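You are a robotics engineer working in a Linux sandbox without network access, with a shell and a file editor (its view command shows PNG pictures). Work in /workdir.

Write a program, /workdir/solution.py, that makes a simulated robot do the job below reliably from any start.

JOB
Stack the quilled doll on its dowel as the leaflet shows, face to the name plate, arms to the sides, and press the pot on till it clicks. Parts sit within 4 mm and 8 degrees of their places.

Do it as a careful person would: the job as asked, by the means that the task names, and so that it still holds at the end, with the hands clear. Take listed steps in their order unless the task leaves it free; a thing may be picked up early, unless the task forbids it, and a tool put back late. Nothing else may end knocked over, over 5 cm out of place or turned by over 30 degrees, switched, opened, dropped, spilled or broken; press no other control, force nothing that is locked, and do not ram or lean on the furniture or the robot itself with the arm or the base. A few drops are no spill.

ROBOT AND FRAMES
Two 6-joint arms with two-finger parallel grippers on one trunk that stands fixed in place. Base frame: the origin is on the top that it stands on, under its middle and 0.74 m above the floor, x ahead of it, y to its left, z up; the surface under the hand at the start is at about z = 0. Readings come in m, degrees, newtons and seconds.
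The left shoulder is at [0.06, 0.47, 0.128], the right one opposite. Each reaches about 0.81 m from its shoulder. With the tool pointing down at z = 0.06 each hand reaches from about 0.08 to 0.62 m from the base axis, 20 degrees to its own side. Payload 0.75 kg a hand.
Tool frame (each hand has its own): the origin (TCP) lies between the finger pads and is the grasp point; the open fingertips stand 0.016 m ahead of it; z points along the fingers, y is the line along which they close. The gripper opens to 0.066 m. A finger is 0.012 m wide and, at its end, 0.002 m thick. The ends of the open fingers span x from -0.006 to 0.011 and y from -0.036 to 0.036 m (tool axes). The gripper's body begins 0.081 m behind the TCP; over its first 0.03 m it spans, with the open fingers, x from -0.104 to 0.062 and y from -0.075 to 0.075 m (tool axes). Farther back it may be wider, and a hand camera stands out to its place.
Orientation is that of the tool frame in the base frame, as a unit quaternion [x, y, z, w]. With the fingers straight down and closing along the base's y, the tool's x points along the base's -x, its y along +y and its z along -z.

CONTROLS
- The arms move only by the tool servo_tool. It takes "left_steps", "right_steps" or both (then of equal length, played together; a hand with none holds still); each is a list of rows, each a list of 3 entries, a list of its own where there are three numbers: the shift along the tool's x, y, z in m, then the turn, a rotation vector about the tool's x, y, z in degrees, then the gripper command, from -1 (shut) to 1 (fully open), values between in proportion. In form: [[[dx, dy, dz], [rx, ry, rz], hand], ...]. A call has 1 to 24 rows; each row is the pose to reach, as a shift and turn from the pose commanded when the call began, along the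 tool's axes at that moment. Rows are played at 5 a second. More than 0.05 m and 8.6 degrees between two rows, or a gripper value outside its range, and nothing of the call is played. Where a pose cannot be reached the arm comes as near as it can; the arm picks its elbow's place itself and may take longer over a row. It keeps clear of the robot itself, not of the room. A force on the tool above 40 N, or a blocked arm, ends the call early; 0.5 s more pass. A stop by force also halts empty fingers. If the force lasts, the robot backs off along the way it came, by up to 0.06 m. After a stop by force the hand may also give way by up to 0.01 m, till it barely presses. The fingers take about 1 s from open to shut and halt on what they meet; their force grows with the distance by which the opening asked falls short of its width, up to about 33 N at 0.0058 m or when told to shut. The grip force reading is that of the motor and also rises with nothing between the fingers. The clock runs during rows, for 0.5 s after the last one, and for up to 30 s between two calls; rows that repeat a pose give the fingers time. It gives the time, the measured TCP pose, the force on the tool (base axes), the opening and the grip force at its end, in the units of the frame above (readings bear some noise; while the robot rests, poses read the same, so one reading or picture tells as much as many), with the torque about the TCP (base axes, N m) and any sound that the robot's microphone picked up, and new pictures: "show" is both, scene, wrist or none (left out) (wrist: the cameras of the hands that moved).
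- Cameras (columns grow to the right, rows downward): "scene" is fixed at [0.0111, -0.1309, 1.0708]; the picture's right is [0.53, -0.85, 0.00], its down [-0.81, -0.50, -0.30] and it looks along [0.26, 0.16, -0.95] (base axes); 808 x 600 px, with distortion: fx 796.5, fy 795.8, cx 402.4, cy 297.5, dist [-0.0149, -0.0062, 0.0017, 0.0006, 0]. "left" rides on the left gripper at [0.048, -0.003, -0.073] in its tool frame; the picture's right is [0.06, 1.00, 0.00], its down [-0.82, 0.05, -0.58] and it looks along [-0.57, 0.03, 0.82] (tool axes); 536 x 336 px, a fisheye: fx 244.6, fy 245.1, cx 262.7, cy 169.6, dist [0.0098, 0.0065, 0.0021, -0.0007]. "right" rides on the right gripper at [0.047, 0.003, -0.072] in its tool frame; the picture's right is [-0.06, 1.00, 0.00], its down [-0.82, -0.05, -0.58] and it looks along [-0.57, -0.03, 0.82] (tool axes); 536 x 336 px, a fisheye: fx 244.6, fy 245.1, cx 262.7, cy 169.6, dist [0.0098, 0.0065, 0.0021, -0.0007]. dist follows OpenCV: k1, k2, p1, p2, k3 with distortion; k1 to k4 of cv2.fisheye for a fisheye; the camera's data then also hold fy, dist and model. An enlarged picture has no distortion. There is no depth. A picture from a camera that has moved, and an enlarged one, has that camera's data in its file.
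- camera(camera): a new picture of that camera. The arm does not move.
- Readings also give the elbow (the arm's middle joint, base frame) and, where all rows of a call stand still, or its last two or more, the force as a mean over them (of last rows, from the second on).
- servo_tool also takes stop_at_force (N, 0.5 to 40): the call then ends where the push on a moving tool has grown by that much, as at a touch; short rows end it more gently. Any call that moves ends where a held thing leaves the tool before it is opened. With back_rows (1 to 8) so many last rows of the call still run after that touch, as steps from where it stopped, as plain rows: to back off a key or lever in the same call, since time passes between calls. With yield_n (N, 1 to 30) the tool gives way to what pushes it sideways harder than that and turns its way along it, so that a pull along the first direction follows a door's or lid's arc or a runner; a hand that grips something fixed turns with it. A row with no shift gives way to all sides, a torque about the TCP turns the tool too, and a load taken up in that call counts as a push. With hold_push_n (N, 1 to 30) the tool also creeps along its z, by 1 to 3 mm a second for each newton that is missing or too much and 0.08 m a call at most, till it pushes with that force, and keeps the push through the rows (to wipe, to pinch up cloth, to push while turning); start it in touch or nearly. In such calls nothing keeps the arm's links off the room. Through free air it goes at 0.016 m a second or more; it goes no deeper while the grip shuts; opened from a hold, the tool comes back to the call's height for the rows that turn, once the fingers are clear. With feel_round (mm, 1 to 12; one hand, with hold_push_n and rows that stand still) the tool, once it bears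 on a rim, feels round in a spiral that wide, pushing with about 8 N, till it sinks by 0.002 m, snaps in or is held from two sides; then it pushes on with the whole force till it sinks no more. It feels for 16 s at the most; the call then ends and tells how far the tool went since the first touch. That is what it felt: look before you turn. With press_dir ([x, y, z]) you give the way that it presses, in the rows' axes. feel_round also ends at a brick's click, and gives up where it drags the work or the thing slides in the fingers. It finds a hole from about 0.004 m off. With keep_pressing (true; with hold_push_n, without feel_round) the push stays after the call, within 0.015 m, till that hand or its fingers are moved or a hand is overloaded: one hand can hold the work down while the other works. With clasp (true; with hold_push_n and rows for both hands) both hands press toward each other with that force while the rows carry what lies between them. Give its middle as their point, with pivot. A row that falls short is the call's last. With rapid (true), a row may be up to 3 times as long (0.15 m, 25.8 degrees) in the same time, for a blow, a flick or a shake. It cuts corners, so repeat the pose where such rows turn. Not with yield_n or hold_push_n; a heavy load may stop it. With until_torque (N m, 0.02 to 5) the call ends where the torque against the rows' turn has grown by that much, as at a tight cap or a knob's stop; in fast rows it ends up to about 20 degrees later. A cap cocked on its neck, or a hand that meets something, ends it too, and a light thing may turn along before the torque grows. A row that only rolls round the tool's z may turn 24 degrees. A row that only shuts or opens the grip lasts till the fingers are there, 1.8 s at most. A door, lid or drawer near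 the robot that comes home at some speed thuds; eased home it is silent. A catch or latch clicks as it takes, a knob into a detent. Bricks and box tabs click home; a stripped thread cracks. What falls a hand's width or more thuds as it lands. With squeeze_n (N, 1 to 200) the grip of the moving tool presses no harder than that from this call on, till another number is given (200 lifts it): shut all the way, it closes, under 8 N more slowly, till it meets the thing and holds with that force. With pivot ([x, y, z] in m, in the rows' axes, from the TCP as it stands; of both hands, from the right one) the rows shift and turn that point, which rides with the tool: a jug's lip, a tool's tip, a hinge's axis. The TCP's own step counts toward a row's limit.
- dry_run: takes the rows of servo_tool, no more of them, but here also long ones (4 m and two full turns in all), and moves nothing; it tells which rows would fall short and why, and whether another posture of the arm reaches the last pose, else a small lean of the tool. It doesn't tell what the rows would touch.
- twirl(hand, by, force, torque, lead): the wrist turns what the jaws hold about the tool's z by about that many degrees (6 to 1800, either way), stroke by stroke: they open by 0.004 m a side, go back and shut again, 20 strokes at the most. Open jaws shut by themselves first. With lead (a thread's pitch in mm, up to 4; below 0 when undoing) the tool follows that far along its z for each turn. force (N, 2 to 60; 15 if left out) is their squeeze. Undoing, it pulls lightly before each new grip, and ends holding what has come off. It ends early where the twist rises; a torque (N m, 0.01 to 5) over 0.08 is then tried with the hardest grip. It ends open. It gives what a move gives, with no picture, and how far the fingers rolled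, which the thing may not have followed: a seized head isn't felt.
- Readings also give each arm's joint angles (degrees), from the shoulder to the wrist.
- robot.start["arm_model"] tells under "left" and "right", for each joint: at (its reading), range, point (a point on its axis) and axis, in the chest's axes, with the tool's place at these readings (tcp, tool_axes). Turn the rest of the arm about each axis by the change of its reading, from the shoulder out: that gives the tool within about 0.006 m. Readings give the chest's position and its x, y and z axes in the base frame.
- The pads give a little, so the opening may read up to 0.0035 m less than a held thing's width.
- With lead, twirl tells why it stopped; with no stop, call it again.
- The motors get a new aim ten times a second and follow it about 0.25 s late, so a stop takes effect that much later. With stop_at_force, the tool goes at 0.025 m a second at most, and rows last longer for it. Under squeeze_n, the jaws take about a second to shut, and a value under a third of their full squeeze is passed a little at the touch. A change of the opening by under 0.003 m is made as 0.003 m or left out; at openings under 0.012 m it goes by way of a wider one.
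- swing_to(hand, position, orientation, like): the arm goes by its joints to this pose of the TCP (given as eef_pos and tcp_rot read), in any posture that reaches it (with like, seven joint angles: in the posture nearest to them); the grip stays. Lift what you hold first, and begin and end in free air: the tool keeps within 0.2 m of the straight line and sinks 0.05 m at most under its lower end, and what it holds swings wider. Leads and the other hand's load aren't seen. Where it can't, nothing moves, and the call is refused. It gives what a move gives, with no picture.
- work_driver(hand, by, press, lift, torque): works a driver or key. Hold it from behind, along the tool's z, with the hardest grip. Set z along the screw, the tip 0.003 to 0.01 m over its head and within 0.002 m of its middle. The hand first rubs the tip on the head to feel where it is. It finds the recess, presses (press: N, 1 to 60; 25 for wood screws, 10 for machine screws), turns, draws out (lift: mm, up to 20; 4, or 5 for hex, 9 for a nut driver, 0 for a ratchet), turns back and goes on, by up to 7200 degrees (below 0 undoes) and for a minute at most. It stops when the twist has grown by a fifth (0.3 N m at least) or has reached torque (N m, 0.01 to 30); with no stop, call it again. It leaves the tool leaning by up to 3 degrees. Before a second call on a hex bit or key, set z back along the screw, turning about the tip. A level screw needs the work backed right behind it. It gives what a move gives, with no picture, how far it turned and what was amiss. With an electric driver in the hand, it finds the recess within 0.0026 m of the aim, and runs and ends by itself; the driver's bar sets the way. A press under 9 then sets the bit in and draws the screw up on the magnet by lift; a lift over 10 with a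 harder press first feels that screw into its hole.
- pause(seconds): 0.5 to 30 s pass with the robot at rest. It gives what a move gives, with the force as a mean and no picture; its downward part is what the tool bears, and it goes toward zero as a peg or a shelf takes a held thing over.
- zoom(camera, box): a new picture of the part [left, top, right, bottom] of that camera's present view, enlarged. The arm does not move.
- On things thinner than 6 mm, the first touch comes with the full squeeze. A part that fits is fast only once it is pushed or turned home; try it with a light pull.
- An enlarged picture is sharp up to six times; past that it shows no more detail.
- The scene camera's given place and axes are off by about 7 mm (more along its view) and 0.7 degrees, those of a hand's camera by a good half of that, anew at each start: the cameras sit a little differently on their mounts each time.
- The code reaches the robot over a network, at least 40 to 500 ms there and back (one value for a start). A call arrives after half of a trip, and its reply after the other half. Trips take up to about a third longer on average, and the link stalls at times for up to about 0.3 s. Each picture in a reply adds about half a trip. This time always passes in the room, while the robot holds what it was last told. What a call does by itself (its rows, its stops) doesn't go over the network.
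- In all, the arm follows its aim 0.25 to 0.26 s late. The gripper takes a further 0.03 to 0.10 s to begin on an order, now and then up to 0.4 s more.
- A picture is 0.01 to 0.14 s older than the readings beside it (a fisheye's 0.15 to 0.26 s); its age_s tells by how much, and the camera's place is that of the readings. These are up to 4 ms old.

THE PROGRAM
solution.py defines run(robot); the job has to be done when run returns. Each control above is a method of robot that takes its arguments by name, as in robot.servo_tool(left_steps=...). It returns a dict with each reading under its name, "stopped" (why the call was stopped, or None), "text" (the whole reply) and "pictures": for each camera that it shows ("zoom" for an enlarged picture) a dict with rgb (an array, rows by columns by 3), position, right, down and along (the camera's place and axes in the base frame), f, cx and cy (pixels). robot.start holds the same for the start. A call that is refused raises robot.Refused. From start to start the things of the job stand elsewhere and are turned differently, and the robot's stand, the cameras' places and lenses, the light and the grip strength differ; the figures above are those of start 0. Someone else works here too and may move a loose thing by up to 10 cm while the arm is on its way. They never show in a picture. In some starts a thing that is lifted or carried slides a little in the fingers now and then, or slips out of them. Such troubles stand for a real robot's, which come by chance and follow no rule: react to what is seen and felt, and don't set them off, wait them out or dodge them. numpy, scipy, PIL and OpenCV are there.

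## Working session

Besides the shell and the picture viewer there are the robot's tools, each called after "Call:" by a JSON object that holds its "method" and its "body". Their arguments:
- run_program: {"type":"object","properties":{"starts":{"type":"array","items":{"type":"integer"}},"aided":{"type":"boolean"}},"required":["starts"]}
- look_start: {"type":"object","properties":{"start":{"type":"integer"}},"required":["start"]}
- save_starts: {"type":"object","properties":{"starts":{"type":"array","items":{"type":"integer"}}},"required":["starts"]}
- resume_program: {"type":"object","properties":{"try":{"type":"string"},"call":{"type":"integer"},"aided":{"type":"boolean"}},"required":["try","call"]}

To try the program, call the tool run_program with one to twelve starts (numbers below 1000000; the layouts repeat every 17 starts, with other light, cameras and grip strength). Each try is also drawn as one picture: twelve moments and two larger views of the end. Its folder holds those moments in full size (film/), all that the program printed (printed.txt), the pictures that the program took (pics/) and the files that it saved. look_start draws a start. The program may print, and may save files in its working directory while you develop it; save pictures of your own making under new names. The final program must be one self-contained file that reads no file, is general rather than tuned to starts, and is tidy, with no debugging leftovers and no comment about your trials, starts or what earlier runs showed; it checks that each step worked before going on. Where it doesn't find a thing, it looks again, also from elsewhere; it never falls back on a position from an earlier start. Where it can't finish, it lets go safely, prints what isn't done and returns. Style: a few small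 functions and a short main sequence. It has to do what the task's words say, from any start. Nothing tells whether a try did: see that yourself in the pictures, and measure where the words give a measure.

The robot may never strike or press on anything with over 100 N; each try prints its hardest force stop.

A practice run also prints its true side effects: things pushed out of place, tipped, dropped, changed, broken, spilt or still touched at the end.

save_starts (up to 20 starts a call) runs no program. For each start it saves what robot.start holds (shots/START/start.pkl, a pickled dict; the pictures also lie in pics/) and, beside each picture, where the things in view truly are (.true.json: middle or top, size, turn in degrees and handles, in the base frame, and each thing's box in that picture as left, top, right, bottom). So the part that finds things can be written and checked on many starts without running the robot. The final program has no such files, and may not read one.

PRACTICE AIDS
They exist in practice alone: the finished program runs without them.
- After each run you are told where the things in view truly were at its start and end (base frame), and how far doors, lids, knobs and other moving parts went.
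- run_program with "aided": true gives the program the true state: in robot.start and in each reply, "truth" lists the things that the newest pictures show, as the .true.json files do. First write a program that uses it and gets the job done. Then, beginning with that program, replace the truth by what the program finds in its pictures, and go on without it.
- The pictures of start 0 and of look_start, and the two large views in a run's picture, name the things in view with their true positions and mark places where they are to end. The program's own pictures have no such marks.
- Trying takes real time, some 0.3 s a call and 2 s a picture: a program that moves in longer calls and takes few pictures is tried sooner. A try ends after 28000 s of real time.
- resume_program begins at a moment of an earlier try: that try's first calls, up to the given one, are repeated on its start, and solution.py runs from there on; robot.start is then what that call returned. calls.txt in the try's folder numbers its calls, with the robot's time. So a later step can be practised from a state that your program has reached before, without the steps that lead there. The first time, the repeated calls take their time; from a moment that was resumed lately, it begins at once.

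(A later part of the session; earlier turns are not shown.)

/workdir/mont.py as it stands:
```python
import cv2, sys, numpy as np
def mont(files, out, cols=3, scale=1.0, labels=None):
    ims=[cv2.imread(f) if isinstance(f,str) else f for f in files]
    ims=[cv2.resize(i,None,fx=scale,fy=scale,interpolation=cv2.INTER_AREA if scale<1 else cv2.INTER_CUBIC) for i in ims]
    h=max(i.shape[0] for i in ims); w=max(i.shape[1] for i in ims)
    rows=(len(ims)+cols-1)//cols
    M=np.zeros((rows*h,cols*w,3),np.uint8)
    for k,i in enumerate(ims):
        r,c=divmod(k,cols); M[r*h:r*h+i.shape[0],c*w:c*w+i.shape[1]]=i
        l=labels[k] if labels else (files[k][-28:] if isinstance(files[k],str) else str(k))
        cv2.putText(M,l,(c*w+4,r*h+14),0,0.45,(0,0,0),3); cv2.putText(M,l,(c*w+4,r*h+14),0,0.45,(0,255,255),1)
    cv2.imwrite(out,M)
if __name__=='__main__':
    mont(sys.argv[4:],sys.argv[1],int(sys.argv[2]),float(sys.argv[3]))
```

View /workdir/v/a.png

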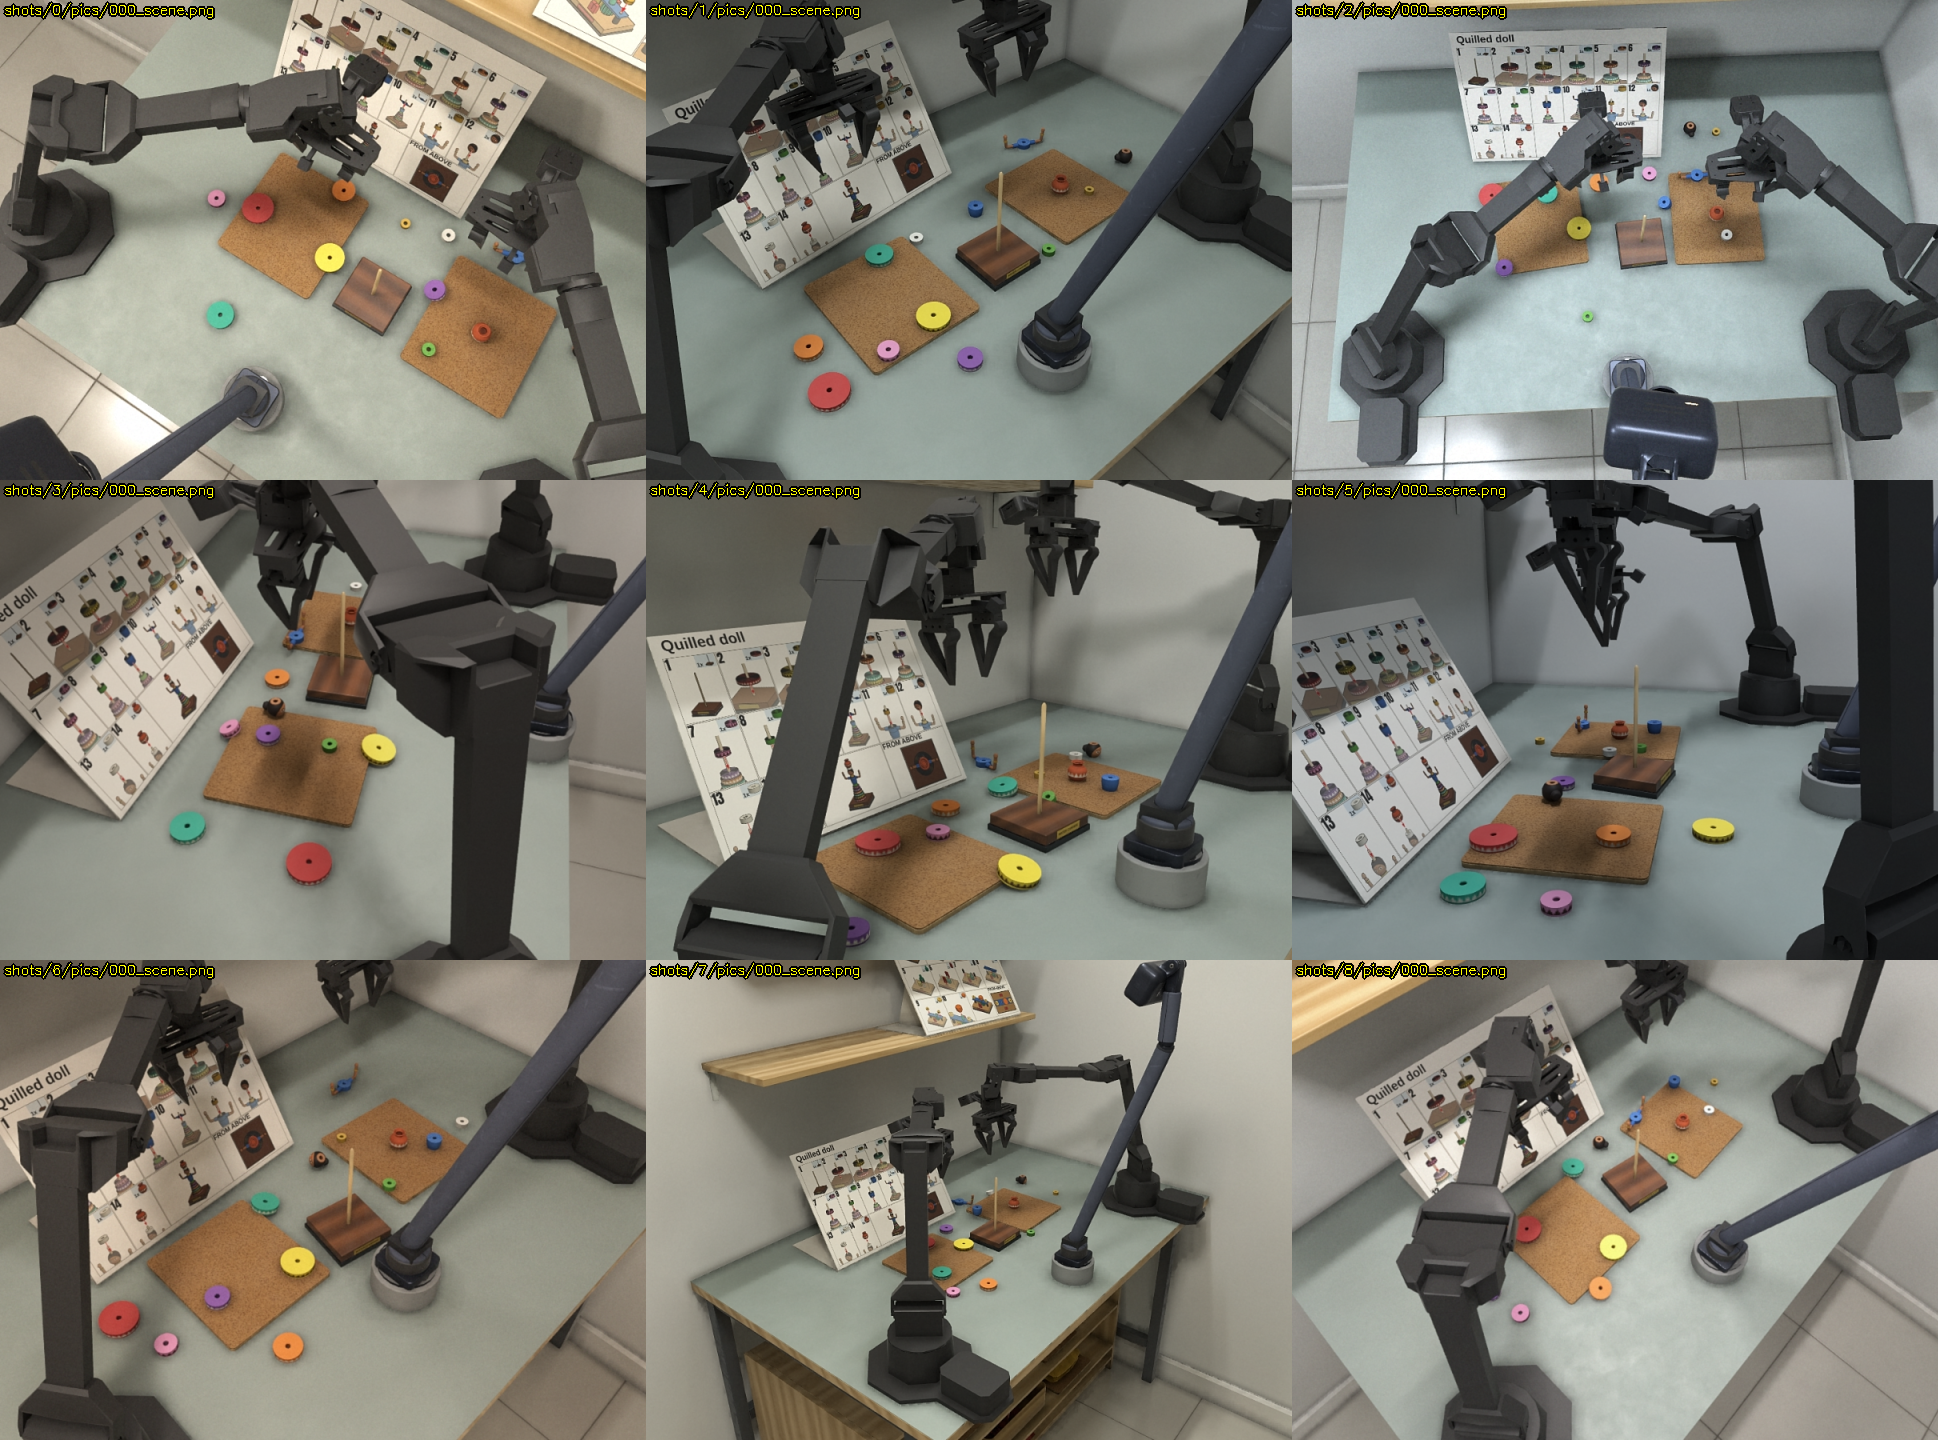

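View /workdir/v/b.png

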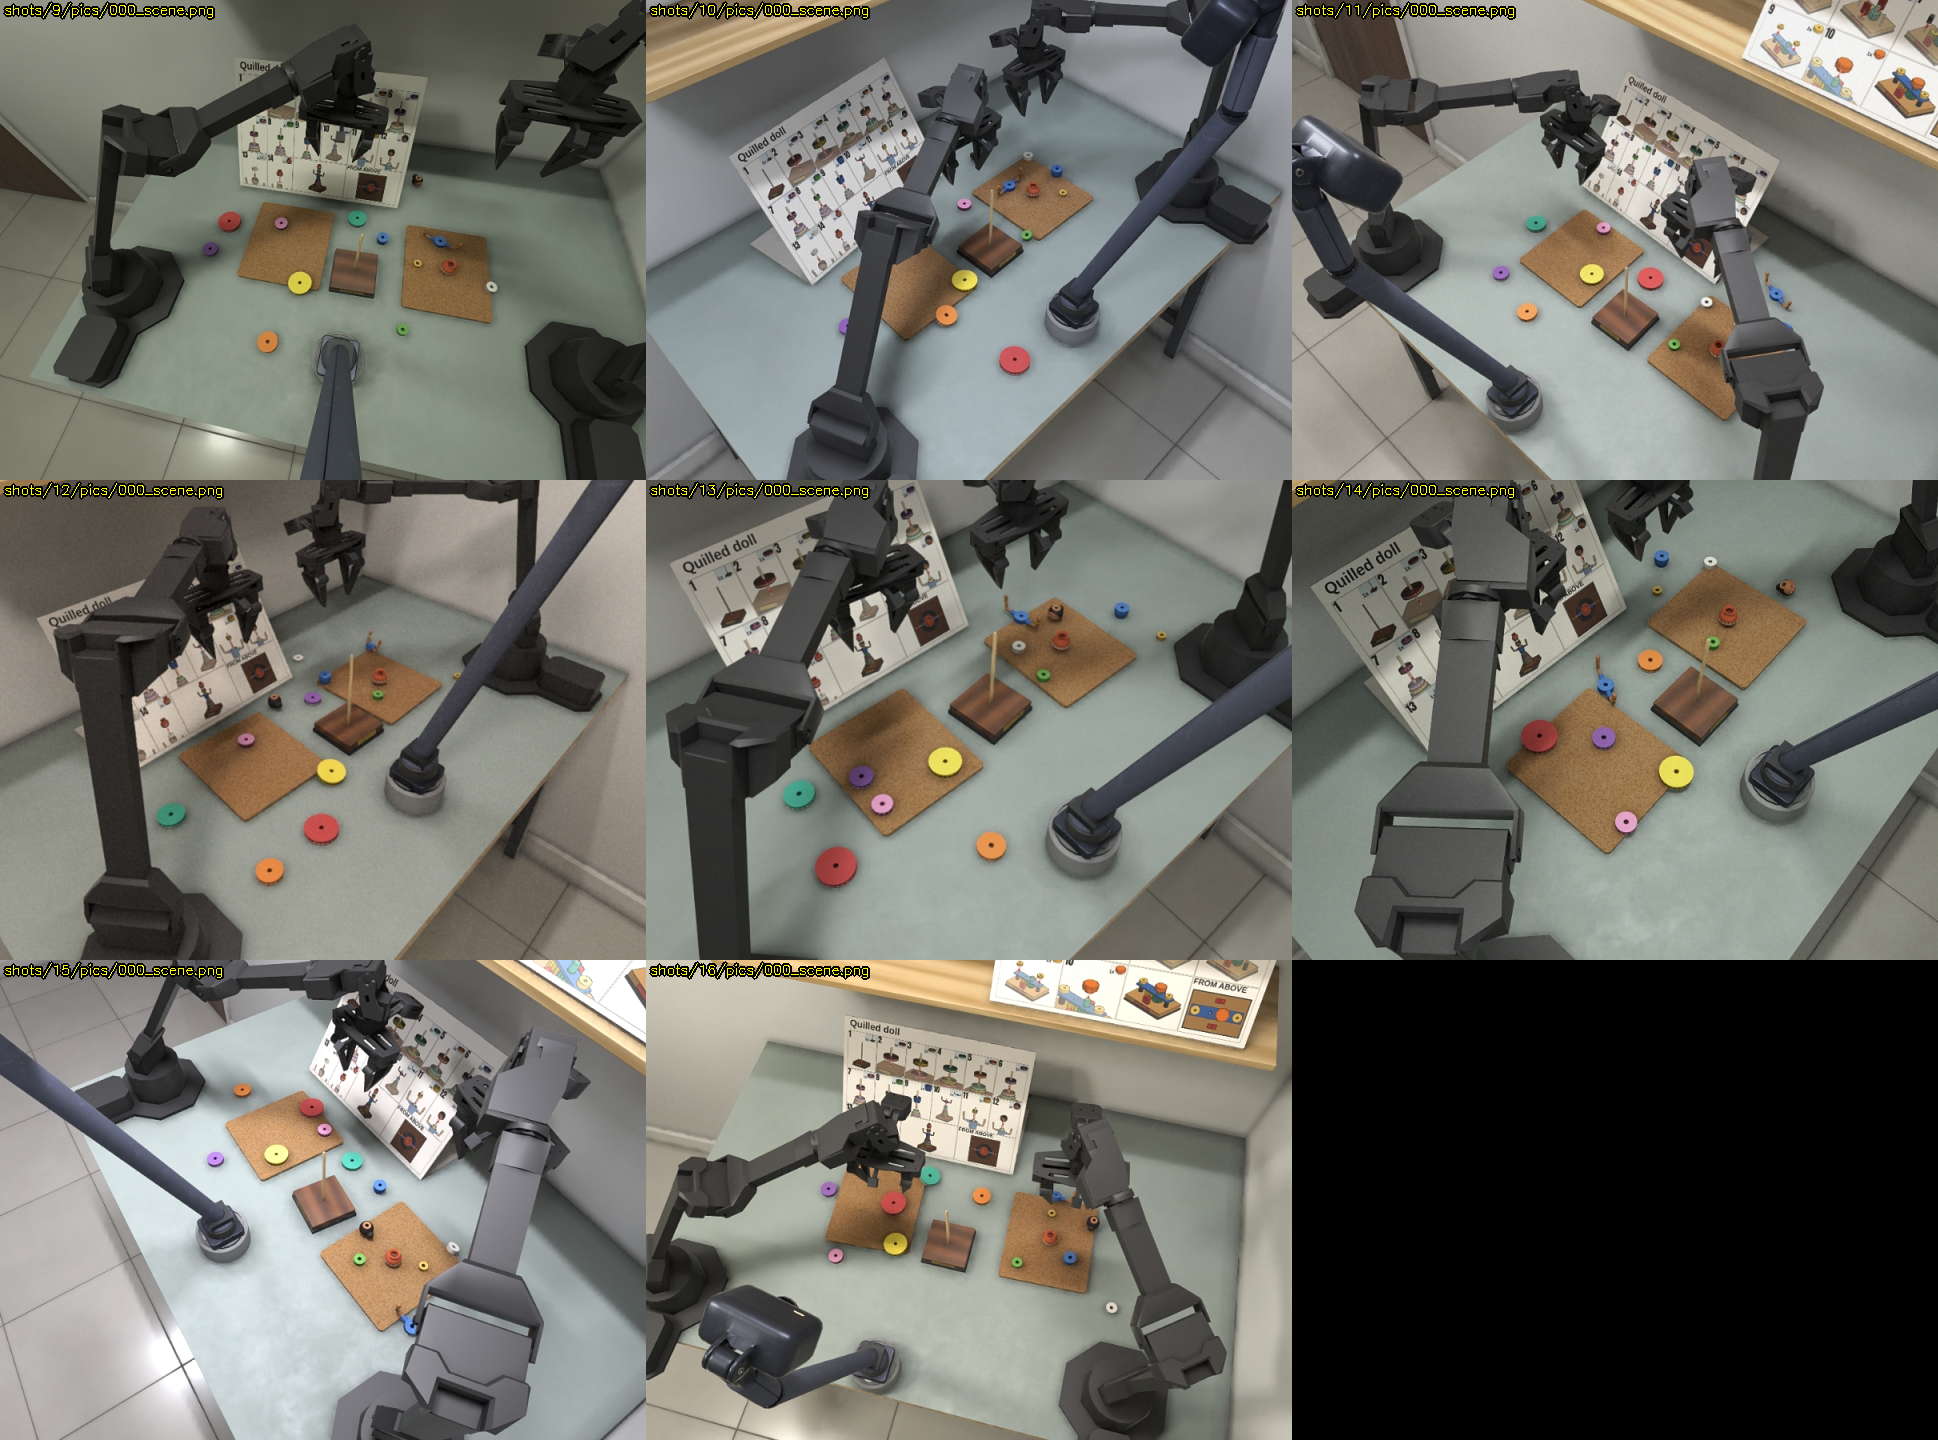

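```bash
cd /workdir; cat > solution.py <<'E'
import numpy as np, cv2, json, time
from scipy.spatial.transform import Rotation as Rot
def save(n,p): cv2.imwrite(n+'.png',p['rgb'][:,:,::-1])
def run(robot):
    print(robot.start.keys())
    print([m for m in dir(robot) if not m.startswith('_')])
    t=time.time()
    rows=[[[0.01*k,0.022*k,-0.004*k],[0,0,0],1] for k in range(1,13)]
    rr=[[[0.006*k,-0.018*k,-0.004*k],[0,0,0],1] for k in range(1,13)]
    r=robot.servo_tool(left_steps=rows,right_steps=rr,show='scene')
    print(r['text'],time.time()-t)
    print({k:v for k,v in r.items() if k not in('text','pictures','truth')})
    for i,b in enumerate([[185,25,485,215],[190,45,340,125],[330,40,480,120],[200,100,345,205],[335,100,480,205]]):
        z=robot.zoom(camera='scene',box=b)
        print(z['text'], {k:(v if k!='rgb' else v.shape) for k,v in z['pictures']['zoom'].items()},time.time()-t)
    for th in r['truth'] if isinstance(r['truth'],list) else r['truth']['things']:
        print(th)
E
```

```text
(no output)
```

Call:
{"method": "run_program", "body": {"starts": [2], "aided": true}}

```text
start 2: the program ran to its end; ended at 4 s after 6 calls; force stops 0; side effects: none; picture: runs/003_start2/film.png
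truly, at the start (base frame, m): doll stand middle [0.285, -0.045, 0.09], turned -86.0 degrees; skirt coil middle [0.407, 0.273, 0.013], turned 88.0 degrees; skirt coil middle [0.323, 0.086, 0.013], turned 154.0 degrees; skirt coil middle [0.408, 0.153, 0.013], turned -18.0 degrees; skirt coil middle [0.43, 0.039, 0.005], turned 129.0 degrees; skirt coil middle [0.243, 0.245, 0.013], turned -3.0 degrees; skirt coil middle [0.446, -0.073, 0.005], turned 140.0 degrees; belt coil middle [0.133, 0.074, 0.005], turned 156.0 degrees; bodice coil middle [0.371, -0.103, 0.014], turned -104.0 degrees; pair of arms middle [0.434, -0.177, 0.026], turned 94.0 degrees; necklace coil middle [0.543, -0.232, 0.005], turned -173.0 degrees; doll head middle [0.547, -0.172, 0.013], turned 99.0 degrees; head pad coil middle [0.293, -0.228, 0.013], turned 149.0 degrees; water pot middle [0.34, -0.21, 0.024], turned -90.0 degrees; board of skirt coils middle [0.344, 0.173, 0.004], turned -83.0 degrees; doll leaflet middle [0.587, 0.106, 0.133], turned -91.0 degrees
truly, at the end (base frame, m): doll stand middle [0.285, -0.045, 0.09], turned -86.0 degrees; skirt coil middle [0.407, 0.273, 0.013], turned 88.0 degrees; skirt coil middle [0.323, 0.086, 0.013], turned 154.0 degrees; skirt coil middle [0.408, 0.153, 0.013], turned -18.0 degrees; skirt coil middle [0.43, 0.039, 0.005], turned 129.0 degrees; skirt coil middle [0.243, 0.245, 0.013], turned -3.0 degrees; skirt coil middle [0.446, -0.073, 0.005], turned 140.0 degrees; belt coil middle [0.133, 0.074, 0.005], turned 156.0 degrees; bodice coil middle [0.371, -0.103, 0.014], turned -104.0 degrees; pair of arms middle [0.434, -0.177, 0.026], turned 94.0 degrees; necklace coil middle [0.543, -0.232, 0.005], turned -173.0 degrees; doll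 head middle [0.547, -0.172, 0.013], turned 99.0 degrees; head pad coil middle [0.293, -0.228, 0.013], turned 149.0 degrees; water pot middle [0.34, -0.21, 0.024], turned -90.0 degrees; board of skirt coils middle [0.344, 0.173, 0.004], turned -83.0 degrees; board of doll parts middle [0.34, -0.21, 0.004], turned -90.0 degrees
092]), 'right': array([-0.0417, -0.9991,  0.    ]), 'down': array([-0.9453,  0.0394, -0.3239]), 'along': array([ 0.3237, -0.0135, -0.9461]), 'f': 4438.9, 'cx': 375.7, 'cy': 1110.0, 'age_s': 0.031, 'rgb': (603, 808, 3)} 9.499818563461304
{'name': 'doll stand', 'centre': [0.285, -0.045, 0.09], 'size': [0.1, 0.1, 0.179], 'yaw': -86.0, 'tilt': 0, 'foot_top_z': [0.0, 0.179]}
{'name': 'skirt coil', 'centre': [0.407, 0.273, 0.013], 'size': [0.056, 0.056, 0.01], 'yaw': 88.0, 'tilt': 0, 'foot_top_z': [0.008, 0.018]}
{'name': 'skirt coil', 'centre': [0.323, 0.086, 0.013], 'size': [0.051, 0.051, 0.01], 'yaw': 154.0, 'tilt': 0, 'foot_top_z': [0.008, 0.018]}
{'name': 'skirt coil', 'centre': [0.408, 0.153, 0.013], 'size': [0.046, 0.046, 0.01], 'yaw': -18.0, 'tilt': 0, 'foot_top_z': [0.008, 0.018]}
{'name': 'skirt coil', 'centre': [0.43, 0.039, 0.005], 'size': [0.041, 0.041, 0.01], 'yaw': 129.0, 'tilt': 0, 'foot_top_z': [0.0, 0.01]}
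{'name': 'skirt coil', 'centre': [0.243, 0.245, 0.013], 'size': [0.036, 0.036, 0.01], 'yaw': -3.0, 'tilt': 0, 'foot_top_z': [0.008, 0.018]}
{'name': 'skirt coil', 'centre': [0.446, -0.073, 0.005], 'size': [0.031, 0.031, 0.01], 'yaw': 140.0, 'tilt': 0, 'foot_top_z': [0.0, 0.01]}
{'name': 'belt coil', 'centre': [0.133, 0.074, 0.005], 'size': [0.022, 0.022, 0.01], 'yaw': 156.0, 'tilt': 0, 'foot_top_z': [0.0, 0.01]}
{'name': 'bodice coil', 'centre': [0.371, -0.103, 0.014], 'size': [0.027, 0.027, 0.02], 'yaw': -104.0, 'tilt': 25, 'foot_top_z': [-0.002, 0.03]}
{'name': 'pair of arms', 'centre': [0.434, -0.177, 0.026], 'size': [0.09, 0.027, 0.035], 'yaw': 94.0, 'tilt': 0, 'foot_top_z': [0.008, 0.043]}
{'name': 'necklace coil', 'centre': [0.543, -0.232, 0.005], 'size': [0.017, 0.017, 0.009], 'yaw': -173.0, 'tilt': 0, 'foot_top_z': [0.0, 0.009]}
{'name': 'doll head', 'centre': [0.547, -0.172, 0.013], 'size': [0.028, 0.036, 0.026], 'yaw': 99.0, 'tilt': 0, 'foot_top_z': [0.0, 0.026]}
{'name': 'head pad coil', 'centre': [0.293, -0.228, 0.013], 'size': [0.023, 0.023, 0.009], 'yaw': 149.0, 'tilt': 0, 'foot_top_z': [0.008, 0.017]}
{'name': 'water pot', 'centre': [0.34, -0.21, 0.024], 'size': [0.031, 0.031, 0.031], 'yaw': -90.0, 'tilt': 0, 'foot_top_z': [0.008, 0.039]}
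{'name': 'board of skirt coils', 'centre': [0.344, 0.173, 0.004], 'size': [0.19, 0.21, 0.008], 'yaw': -83.0, 'tilt': 0, 'foot_top_z': [0.0, 0.008]}
{'name': 'board of doll parts', 'centre': [0.34, -0.21, 0.004], 'size': [0.19, 0.21, 0.008], 'yaw': -90.0, 'tilt': 0, 'foot_top_z': [0.0, 0.008]}
```

```bash
cd /workdir; ls -R runs/003_start2; head -c 5000 runs/003_start2/printed.txt; cat runs/003_start2/calls.txt | cut -c1-200; python3 mont.py v/a.png 2 1 runs/003_start2/pics/00[3-6]*zoom*.png
```

```text
runs/003_start2:
calls.txt
film
film.png
pics
printed.txt
solution.py

runs/003_start2/film:
00_0s.png
01_0s.png
02_0s.png
03_3s.png
04_3s.png
05_3s.png
06_3s.png
07_3s.png
08_3s.png
09_4s.png
10_4s.png
11_4s.png

runs/003_start2/pics:
000_left.json
000_left.png
000_right.json
000_right.png
000_scene.json
000_scene.png
001_scene.json
001_scene.png
002_zoom.json
002_zoom.png
003_zoom.json
003_zoom.png
004_zoom.json
004_zoom.png
005_zoom.json
005_zoom.png
006_zoom.json
006_zoom.png
dict_keys(['stopped', 'text', 'time_s', 'left_eef_pos', 'left_tcp_rot', 'left_wrist_force', 'left_moment', 'left_width', 'left_gripper_force', 'left_joint angles', 'left_elbow', 'right_eef_pos', 'right_tcp_rot', 'right_wrist_force', 'right_moment', 'right_width', 'right_gripper_force', 'right_joint angles', 'right_elbow', 'chest position', 'chest axes', 'truth', 'pictures', 'arm_model'])
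['Refused', 'start']
time_s: 3.0
left_eef_pos: [0.2325, 0.3059, 0.272]
left_tcp_rot: [0.003, 1.0, 0.002, -0.003]
left_wrist_force: [3.7, -4.1, 3.3]
left_moment: [-0.06, -0.08, 0.09]
left_width: 0.0661
left_gripper_force: 0.1
left_joint angles: [43.4, -22.0, 0.0, 103.8, 0.1, 98.7, 43.0]
left_elbow: [0.0181, 0.5089, 0.4281]
right_eef_pos: [0.2132, -0.4232, 0.333]
right_tcp_rot: [0.004, 1.0, 0.0, -0.004]
right_wrist_force: [3.5, 3.9, 6.1]
right_moment: [0.05, -0.11, -0.09]
right_width: 0.0661
right_gripper_force: 0.0
right_joint angles: [16.9, -32.9, 0.0, 99.2, 0.2, 114.2, 17.3]
right_elbow: [-0.048, -0.5029, 0.412]
left joints allow a turn about the tool's z of: [210.0, -130.0]
right joints allow a turn about the tool's z of: [150.0, -190.0]
chest position: [-0.0001, 0.0001, 0.1281]
chest axes: [[1.0, 0.0, 0.0], [0.0, 1.0, 0.0], [0.0, 0.0, 1.0]] 3.6671335697174072
{'stopped': None, 'time_s': 3.0, 'left_eef_pos': [0.2325, 0.3059, 0.272], 'left_tcp_rot': [0.003, 1.0, 0.002, -0.003], 'left_wrist_force': [3.7, -4.1, 3.3], 'left_moment': [-0.06, -0.08, 0.09], 'left_width': 0.0661, 'left_gripper_force': 0.1, 'left_joint angles': [43.4, -22.0, 0.0, 103.8, 0.1, 98.7, 43.0], 'left_elbow': [0.0181, 0.5089, 0.4281], 'right_eef_pos': [0.2132, -0.4232, 0.333], 'right_tcp_rot': [0.004, 1.0, 0.0, -0.004], 'right_wrist_force': [3.5, 3.9, 6.1], 'right_moment': [0.05, -0.11, -0.09], 'right_width': 0.0661, 'right_gripper_force': 0.0, 'right_joint angles': [16.9, -32.9, 0.0, 99.2, 0.2, 114.2, 17.3], 'right_elbow': [-0.048, -0.5029, 0.412], "left joints allow a turn about the tool's z of": [210.0, -130.0], "right joints allow a turn about the tool's z of": [150.0, -190.0], 'chest position': [-0.0001, 0.0001, 0.1281], 'chest axes': [[1.0, 0.0, 0.0], [0.0, 1.0, 0.0], [0.0, 0.0, 1.0]]}
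2.68 times; it has an f, cx and cy of its own {'position': array([-0.1186,  0.0351,  1.3092]), 'right': array([-0.0417, -0.9991,  0.    ]), 'down': array([-0.9453,  0.0394, -0.3239]), 'along': array([ 0.3237, -0.0135, -0.9461]), 'f': 2140.4, 'cx': 585.9, 'cy': 779.8, 'age_s': 0.045, 'rgb': (603, 808, 3)} 5.0299506187438965
5.36 times; it has an f, cx and cy of its own {'position': array([-0.1186,  0.0351,  1.3092]), 'right': array([-0.0417, -0.9991,  0.    ]), 'down': array([-0.9453,  0.0394, -0.3239]), 'along': array([ 0.3237, -0.0135, -0.9461]), 'f': 4275.0, 'cx': 1142.6, 'cy': 1445.1, 'age_s': 0.042, 'rgb': (603, 808, 3)} 6.220862865447998
5.37 times; it has an f, cx and cy of its own {'position': array([-0.1186,  0.0351,  1.3092]), 'right': array([-0.0417, -0.9991,  0.    ]), 'down': array([-0.9453,  0.0394, -0.3239]), 'along': array([ 0.3237, -0.0135, -0.9461]), 'f': 4289.0, 'cx': 390.3, 'cy': 1474.8, 'age_s': 0.038, 'rgb': (603, 808, 3)} 7.3007588386535645
5.55 times; it has an f, cx and cy of its own {'position': array([-0.1186,  0.0351,  1.3092]), 'right': array([-0.0417, -0.9991,  0.    ]), 'down': array([-0.9453,  0.0394, -0.3239]), 'along': array([ 0.3237, -0.0135, -0.9461]), 'f': 4426.4, 'cx': 1126.3, 'cy': 1108.8, 'age_s': 0.035, 'rgb': (603, 808, 3)} 8.350554466247559
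5.56 times; it has an f, cx and cy of its own {'position': array([-0.1186,  0.0351,  1.3092]), 'right': array([-0.0417, -0.9991,  0.    ]), 'down': array([-0.9453,  0.0394, -0.3239]), 'along': array([ 0.3237, -0.0135, -0.9461]), 'f': 4438.9, 'cx': 375.7, 'cy': 1110.0, 'age_s': 0.031, 'rgb': (603, 808, 3)} 9.499818563461304
{'name': 'doll stand', 'centre': [0.285, -0.045, 0.09], 'size': [0.1, 0.1, 0.179], 'yaw': -86.0, 'tilt': 0, 'foot_top_z': [0.0, 0.179]}
{'name': 'skirt coil', 'centre': [0.407, 0.273, 0.013], 'size': [0.056, 0.056, 0.01], 'yaw': 88.0, 'tilt': 0, 'foot_top_z': [0.008, 0.018]}
{'name': 'skirt coil', 'centre': [0.323, 0.086, 0.013], 'size': [0.051, 0.051, 0.01], 'yaw': 154.0, 'tilt': 0, 'foot_top_z': [0.008, 0.018]}
{'name': 'skirt coil', 'centre': [0.408, 0.153, 0.013], 'size': [0.046, 0.046, 0.01], 'yaw': -18.0, 'tilt': 0, 'foot_top_z': [0.008, 0.018]}
{'name': 'skirt coil', 'centre': [0.43, 0.039, 0.005], 'size': [0.041, 0.041, 0.01], 'yaw': 129.0, 'tilt': 0, 'foot_top_z': [0.0, 0.01]}
{'name': 'skirt coil', 'centre': [0.243, 0.245, 0.013], 'size': [0.036, 0.036, 0.01], 'yaw': -3.0, 'tilt': 0, 'foot_top_z': [0.008, 0.018]}
{'name': 'skirt coil', 'centre': [0.446, -0.073, 0.005], 'size': [0.031, 0.031, 0.01], 'yaw': 140.0, 'tilt': 0, 'foot_top_z': [0.0, 0.01]}
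{'name': 'belt coil', 'centre': [0.133, 0.074, 0.005], 'size': [0.022, 0.022, 0.01], 'yaw': 156.0, 'tilt': 0, 'foot_top_z': [0.0, 0.01]}
{'name': 'bodice coil', 'centre': [0.371, -0.103, 0.014], 'size': [0.027, 0.0271 3.0 s servo_tool
2 3.1 s zoom
3 3.2 s zoom
4 3.4 s zoom
5 3.5 s zoom
6 3.6 s zoom
```

View /workdir/v/a.png

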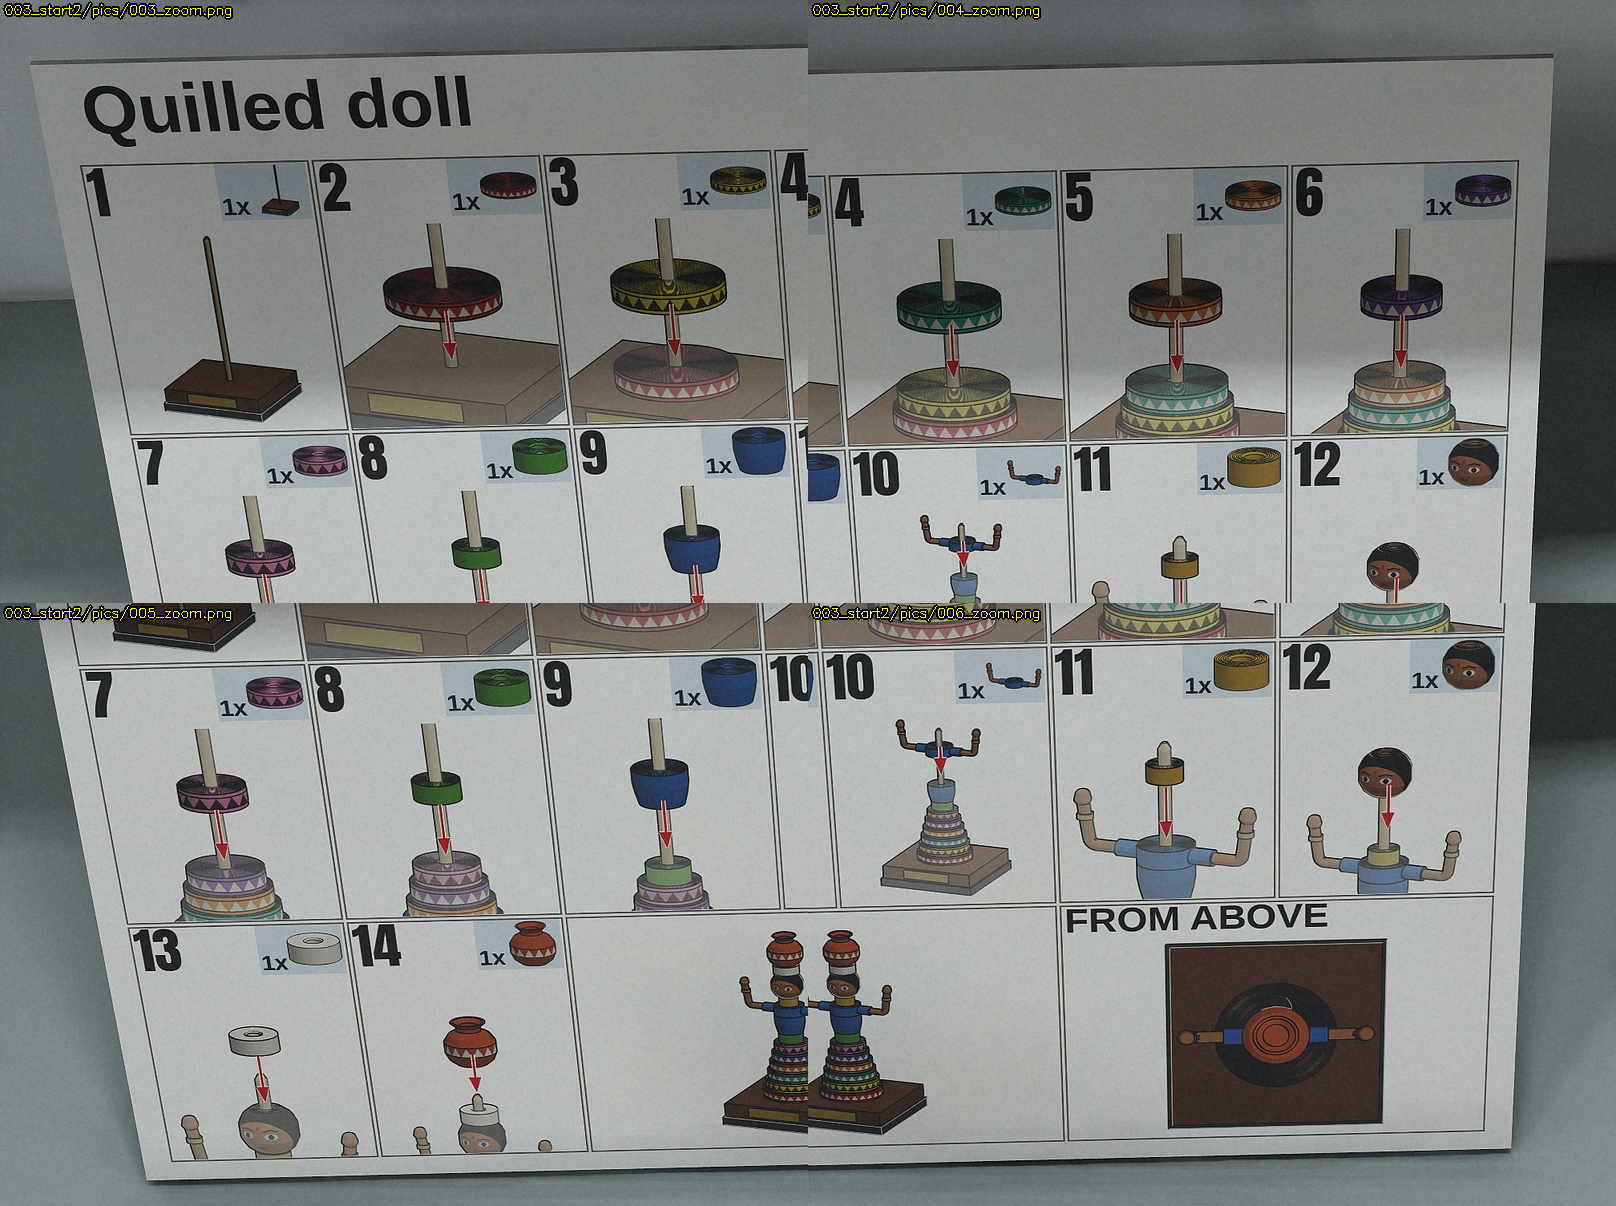

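```bash
cd /workdir; mkdir -p dev; cat > dev/base.py <<'E'
import numpy as np, cv2, json, time, pickle, os
from scipy.spatial.transform import Rotation as Rot
np.set_printoptions(precision=4,suppress=True,linewidth=160)
def tool_R(heading, tilt):
    """heading: azimuth of tool x; tilt: camera side raised"""
    h,t=np.radians([heading,tilt]); u=np.array([np.cos(h),np.sin(h),0]); Z=np.array([0,0,1.])
    x=np.cos(t)*u+np.sin(t)*Z; z=np.sin(t)*u-np.cos(t)*Z
    return np.column_stack([x,np.cross(z,x),z])
class Arm:
    def __init__(s,robot,side):
        s.robot,s.side=robot,side; s.read(robot.start); s.grip=1.0
    def read(s,r):
        s.last=r; s.p=np.array(r[s.side+'_eef_pos']); s.R=Rot.from_quat(r[s.side+'_tcp_rot']).as_matrix()
        s.f=np.array(r[s.side+'_wrist_force']); s.w=r[s.side+'_width']; s.q=np.array(r[s.side+'_joint angles']); return r
    def rows(s,rows,**kw):
        return s.read(s.robot.servo_tool(**{s.side+'_steps':rows},**kw))
    def by(s,d,dR=None,step=0.04,hold=0,**kw):
        dl=s.R.T@np.array(d,float); rv=np.zeros(3) if dR is None else Rot.from_matrix(dR).as_rotvec(degrees=True)
        n=int(min(24-hold,max(1,np.ceil(max(np.linalg.norm(dl)/step,np.linalg.norm(rv)/8)))))
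        return s.rows([[(dl*min(k,n)/n).tolist(),(rv*min(k,n)/n).tolist(),s.grip] for k in range(1,n+1+hold)],**kw)
    def go(s,p,R=None,**kw):
        return s.by(np.array(p)-s.p,None if R is None else s.R.T@R,**kw)
    def setgrip(s,g,n=1,**kw):
        s.grip=g; return s.rows([[[0,0,0],[0,0,0],g]]*n,**kw)
LOG=[]
def keep(tag,r):
    LOG.append((tag,r)); return r
def dump(): pickle.dump(LOG,open('log.pkl','wb'))
def things(r):
    t=r['truth']; t=t if isinstance(t,list) else t['things']
    return {(x['name']+(str(int(round(x['size'][0]*1000))) if x['name']=='skirt coil' else '')):x for x in t}
E
cat > dev/e1.py <<'E'
def proj(pic,P):
    d=np.array(P)-pic['position']; return np.array([pic['cx']+pic['f']*d@pic['right']/(d@pic['along']),pic['cy']+pic['f']*d@pic['down']/(d@pic['along'])])
def run(robot):
    print(os.getcwd())
    L,R=Arm(robot,'left'),Arm(robot,'right'); T=things(robot.start); sc=robot.start['pictures']['scene']
    def zs(tag,P,half):
        u=proj(sc,P); return keep(tag,robot.zoom(camera='scene',box=[int(max(0,u[0]-half*1.35)),int(max(0,u[1]-half)),int(u[0]+half*1.35),int(u[1]+half)]))
    st=np.array(T['doll stand']['centre'])
    zs('tip',[st[0],st[1],0.15],50); zs('base',[st[0],st[1],0.03],50)
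    print(robot.dry_run(left_steps=[[[0,0,0.05],[0,0,0],1],[[-0.6,0,0.05],[0,0,0],1]]))
    for h in (180,90,0):
        t=time.time(); L.go([0.27,0.2,0.12],tool_R(h,0)); print(L.p,L.q,time.time()-t,L.last['time_s']); 
        zs('grip%d'%h,L.p+[0,0,0.08],150)
        if h<180 or 1: zs('tips%d'%h,L.p+[0,0,0.015],50)
        if h==90:
            L.setgrip(-1,3); zs('shut',L.p+[0,0,0.08],150); zs('shut',L.p+[0,0,0.015],50); L.setgrip(1,3)
    for n in ['water pot','bodice coil','pair of arms','belt coil']:
        c=np.array(T[n]['centre']); R.go([c[0],c[1],0.2],tool_R(180,0)); R.go(c+[0,0,0.05],tool_R(180,0),show='wrist'); keep(n,R.last); print(n,c,R.p)
        R.go([c[0],c[1],0.2])
    dump()
E
cat dev/base.py dev/e1.py > solution.py
```

```text
(no output)
```

Call:
{"method": "run_program", "body": {"starts": [5], "aided": true}}

```text
start 5: the program ran to its end; ended at 33 s after 28 calls; force stops 0; side effects: none; picture: runs/004_start5/film.png
truly, at the start (base frame, m): doll stand middle [0.287, -0.027, 0.09], turned -102.0 degrees; skirt coil middle [0.423, 0.205, 0.013], turned 59.0 degrees; skirt coil middle [0.169, 0.124, 0.005], turned -161.0 degrees; skirt coil middle [0.421, 0.299, 0.005], turned -12.0 degrees; skirt coil middle [0.285, 0.176, 0.013], turned 76.0 degrees; skirt coil middle [0.39, 0.009, 0.005], turned -143.0 degrees; skirt coil middle [0.319, 0.31, 0.005], turned -79.0 degrees; belt coil middle [0.295, -0.146, 0.013], turned 38.0 degrees; bodice coil middle [0.282, -0.257, 0.018], turned 134.0 degrees; pair of arms middle [0.421, -0.263, 0.026], turned 93.0 degrees; necklace coil middle [0.481, -0.178, 0.005], turned 132.0 degrees; doll head middle [0.385, 0.079, 0.021], turned 33.0 degrees; head pad coil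 middle [0.343, -0.122, 0.013], turned 146.0 degrees; water pot middle [0.34, -0.21, 0.024], turned -90.0 degrees; board of doll parts middle [0.34, -0.21, 0.004], turned -90.0 degrees; board of skirt coils middle [0.34, 0.16, 0.004], turned -90.0 degrees
truly, at the end (base frame, m): doll stand middle [0.287, -0.027, 0.09], turned -102.0 degrees; skirt coil middle [0.423, 0.205, 0.013], turned 59.0 degrees; skirt coil middle [0.169, 0.124, 0.005], turned -161.0 degrees; skirt coil middle [0.421, 0.299, 0.005], turned -12.0 degrees; skirt coil middle [0.285, 0.176, 0.013], turned 76.0 degrees; skirt coil middle [0.39, 0.009, 0.005], turned -143.0 degrees; skirt coil middle [0.319, 0.31, 0.005], turned -79.0 degrees; belt coil middle [0.295, -0.146, 0.013], turned 38.0 degrees; bodice coil middle [0.282, -0.257, 0.018], turned 134.0 degrees; pair of arms middle [0.421, -0.263, 0.026], turned 93.0 degrees; necklace coil middle [0.481, -0.178, 0.005], turned 132.0 degrees; doll head middle [0.385, 0.079, 0.021], turned 33.0 degrees; head pad coil middle [0.343, -0.122, 0.013], turned 146.0 degrees; water pot middle [0.34, -0.21, 0.024], turned -90.0 degrees; board of skirt coils middle [0.34, 0.16, 0.004], turned -90.0 degrees; board of doll parts middle [0.34, -0.21, 0.004], turned -90.0 degrees
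re': [0.169, 0.124, 0.005], 'size': [0.051, 0.051, 0.01], 'yaw': -161.0, 'tilt': 0, 'foot_top_z': [0.0, 0.01]}, {'name': 'skirt coil', 'centre': [0.421, 0.299, 0.005], 'size': [0.046, 0.046, 0.01], 'yaw': -12.0, 'tilt': 0, 'foot_top_z': [0.0, 0.01]}, {'name': 'skirt coil', 'centre': [0.285, 0.176, 0.013], 'size': [0.041, 0.041, 0.01], 'yaw': 76.0, 'tilt': 0, 'foot_top_z': [0.008, 0.018]}, {'name': 'skirt coil', 'centre': [0.39, 0.009, 0.005], 'size': [0.036, 0.036, 0.01], 'yaw': -143.0, 'tilt': 0, 'foot_top_z': [0.0, 0.01]}, {'name': 'skirt coil', 'centre': [0.319, 0.31, 0.005], 'size': [0.031, 0.031, 0.01], 'yaw': -79.0, 'tilt': 0, 'foot_top_z': [0.0, 0.01]}, {'name': 'belt coil', 'centre': [0.295, -0.146, 0.013], 'size': [0.022, 0.022, 0.01], 'yaw': 38.0, 'tilt': 0, 'foot_top_z': [0.008, 0.018]}, {'name': 'bodice coil', 'centre': [0.282, -0.257, 0.018], 'size': [0.027, 0.027, 0.02], 'yaw': 134.0, 'tilt': 0, 'foot_top_z': [0.008, 0.028]}, {'name': 'pair of arms', 'centre': [0.421, -0.263, 0.026], 'size': [0.09, 0.027, 0.035], 'yaw': 93.0, 'tilt': 0, 'foot_top_z': [0.008, 0.043]}, {'name': 'necklace coil', 'centre': [0.481, -0.178, 0.005], 'size': [0.017, 0.017, 0.009], 'yaw': 132.0, 'tilt': 0, 'foot_top_z': [0.0, 0.009]}, {'name': 'doll head', 'centre': [0.385, 0.079, 0.021], 'size': [0.028, 0.036, 0.026], 'yaw': 33.0, 'tilt': 0, 'foot_top_z': [0.008, 0.034]}, {'name': 'head pad coil', 'centre': [0.343, -0.122, 0.013], 'size': [0.023, 0.023, 0.009], 'yaw': 146.0, 'tilt': 0, 'foot_top_z': [0.008, 0.017]}, {'name': 'water pot', 'centre': [0.34, -0.21, 0.024], 'size': [0.031, 0.031, 0.031], 'yaw': -90.0, 'tilt': 0, 'foot_top_z': [0.008, 0.039]}, {'name': 'board of doll parts', 'centre': [0.34, -0.21, 0.004], 'size': [0.19, 0.21, 0.008], 'yaw': -90.0, 'tilt': 0, 'foot_top_z':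 [0.0, 0.008]}, {'name': 'board of skirt coils', 'centre': [0.34, 0.16, 0.004], 'size': [0.19, 0.21, 0.008], 'yaw': -90.0, 'tilt': 0, 'foot_top_z': [0.0, 0.008]}], 'pictures': {}}
[0.2713 0.1993 0.1187] [ 52.    1.    0.  110.2   0.1  69.2  51.7] 0.9521260261535645 2.4
[0.2693 0.1993 0.1197] [ 52.3   0.6   0.  110.6  -0.1  68.9 -37.3] 1.554755449295044 6.0
[0.2688 0.2011 0.1199] [  52.3    0.3    0.   110.7   -0.2   69.1 -127.3] 2.287910223007202 14.4
water pot [ 0.34  -0.21   0.024] [ 0.342  -0.2082  0.082 ]
bodice coil [ 0.282 -0.257  0.018] [ 0.2812 -0.2586  0.073 ]
pair of arms [ 0.421 -0.263  0.026] [ 0.4271 -0.2593  0.0843]
belt coil [ 0.295 -0.146  0.013] [ 0.3002 -0.1416  0.0743]
```

```bash
cd /workdir; ls runs/004_start5 runs/004_start5/pics | tr '\n' ' '; head -c 700 runs/004_start5/printed.txt; python3 mont.py v/a.png 3 0.8 $(ls runs/004_start5/pics/*zoom*.png | head -9);  python3 mont.py v/b.png 2 1.5 $(ls runs/004_start5/pics/*right*.png | tail -4)
```

```text
runs/004_start5: calls.txt film film.png log.pkl pics printed.txt solution.py  runs/004_start5/pics: 000_left.json 000_left.png 000_right.json 000_right.png 000_scene.json 000_scene.png 001_zoom.json 001_zoom.png 002_zoom.json 002_zoom.png 005_zoom.json 005_zoom.png 006_zoom.json 006_zoom.png 009_zoom.json 009_zoom.png 010_zoom.json 010_zoom.png 012_zoom.json 012_zoom.png 013_zoom.json 013_zoom.png 017_zoom.json 017_zoom.png 018_zoom.json 018_zoom.png 021_right.json 021_right.png 024_right.json 024_right.png 028_right.json 028_right.png 032_right.json 032_right.png /workdir/runs/004_start5
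{'stopped': None, 'text': 'left hand would fall short: row 2 (row 2: the arm is stretched; short by 0.435 m and 0.0 degrees; no clear posture reaches the last pose from here)', 'left hand would fall short': 'row 2 (row 2: the arm is stretched; short by 0.435 m and 0.0 degrees; no clear posture reaches the last pose from here)', 'truth': [{'name': 'doll stand', 'centre': [0.287, -0.027, 0.09], 'size': [0.1, 0.1, 0.179], 'yaw': -102.0, 'tilt': 0, 'foot_top_z': [0.0, 0.179]}, {'name': 'skirt coil', 'centre': [0.423, 0.205, 0.013], 'size': [0.056, 0.056, 0.01], 'yaw': 59.0, 'tilt': 0, 'foot_top_z': [0.008, 0.018]}, {'name': 'skirt coil', 'centre': [0.169, 0.124, 0.005], 
```

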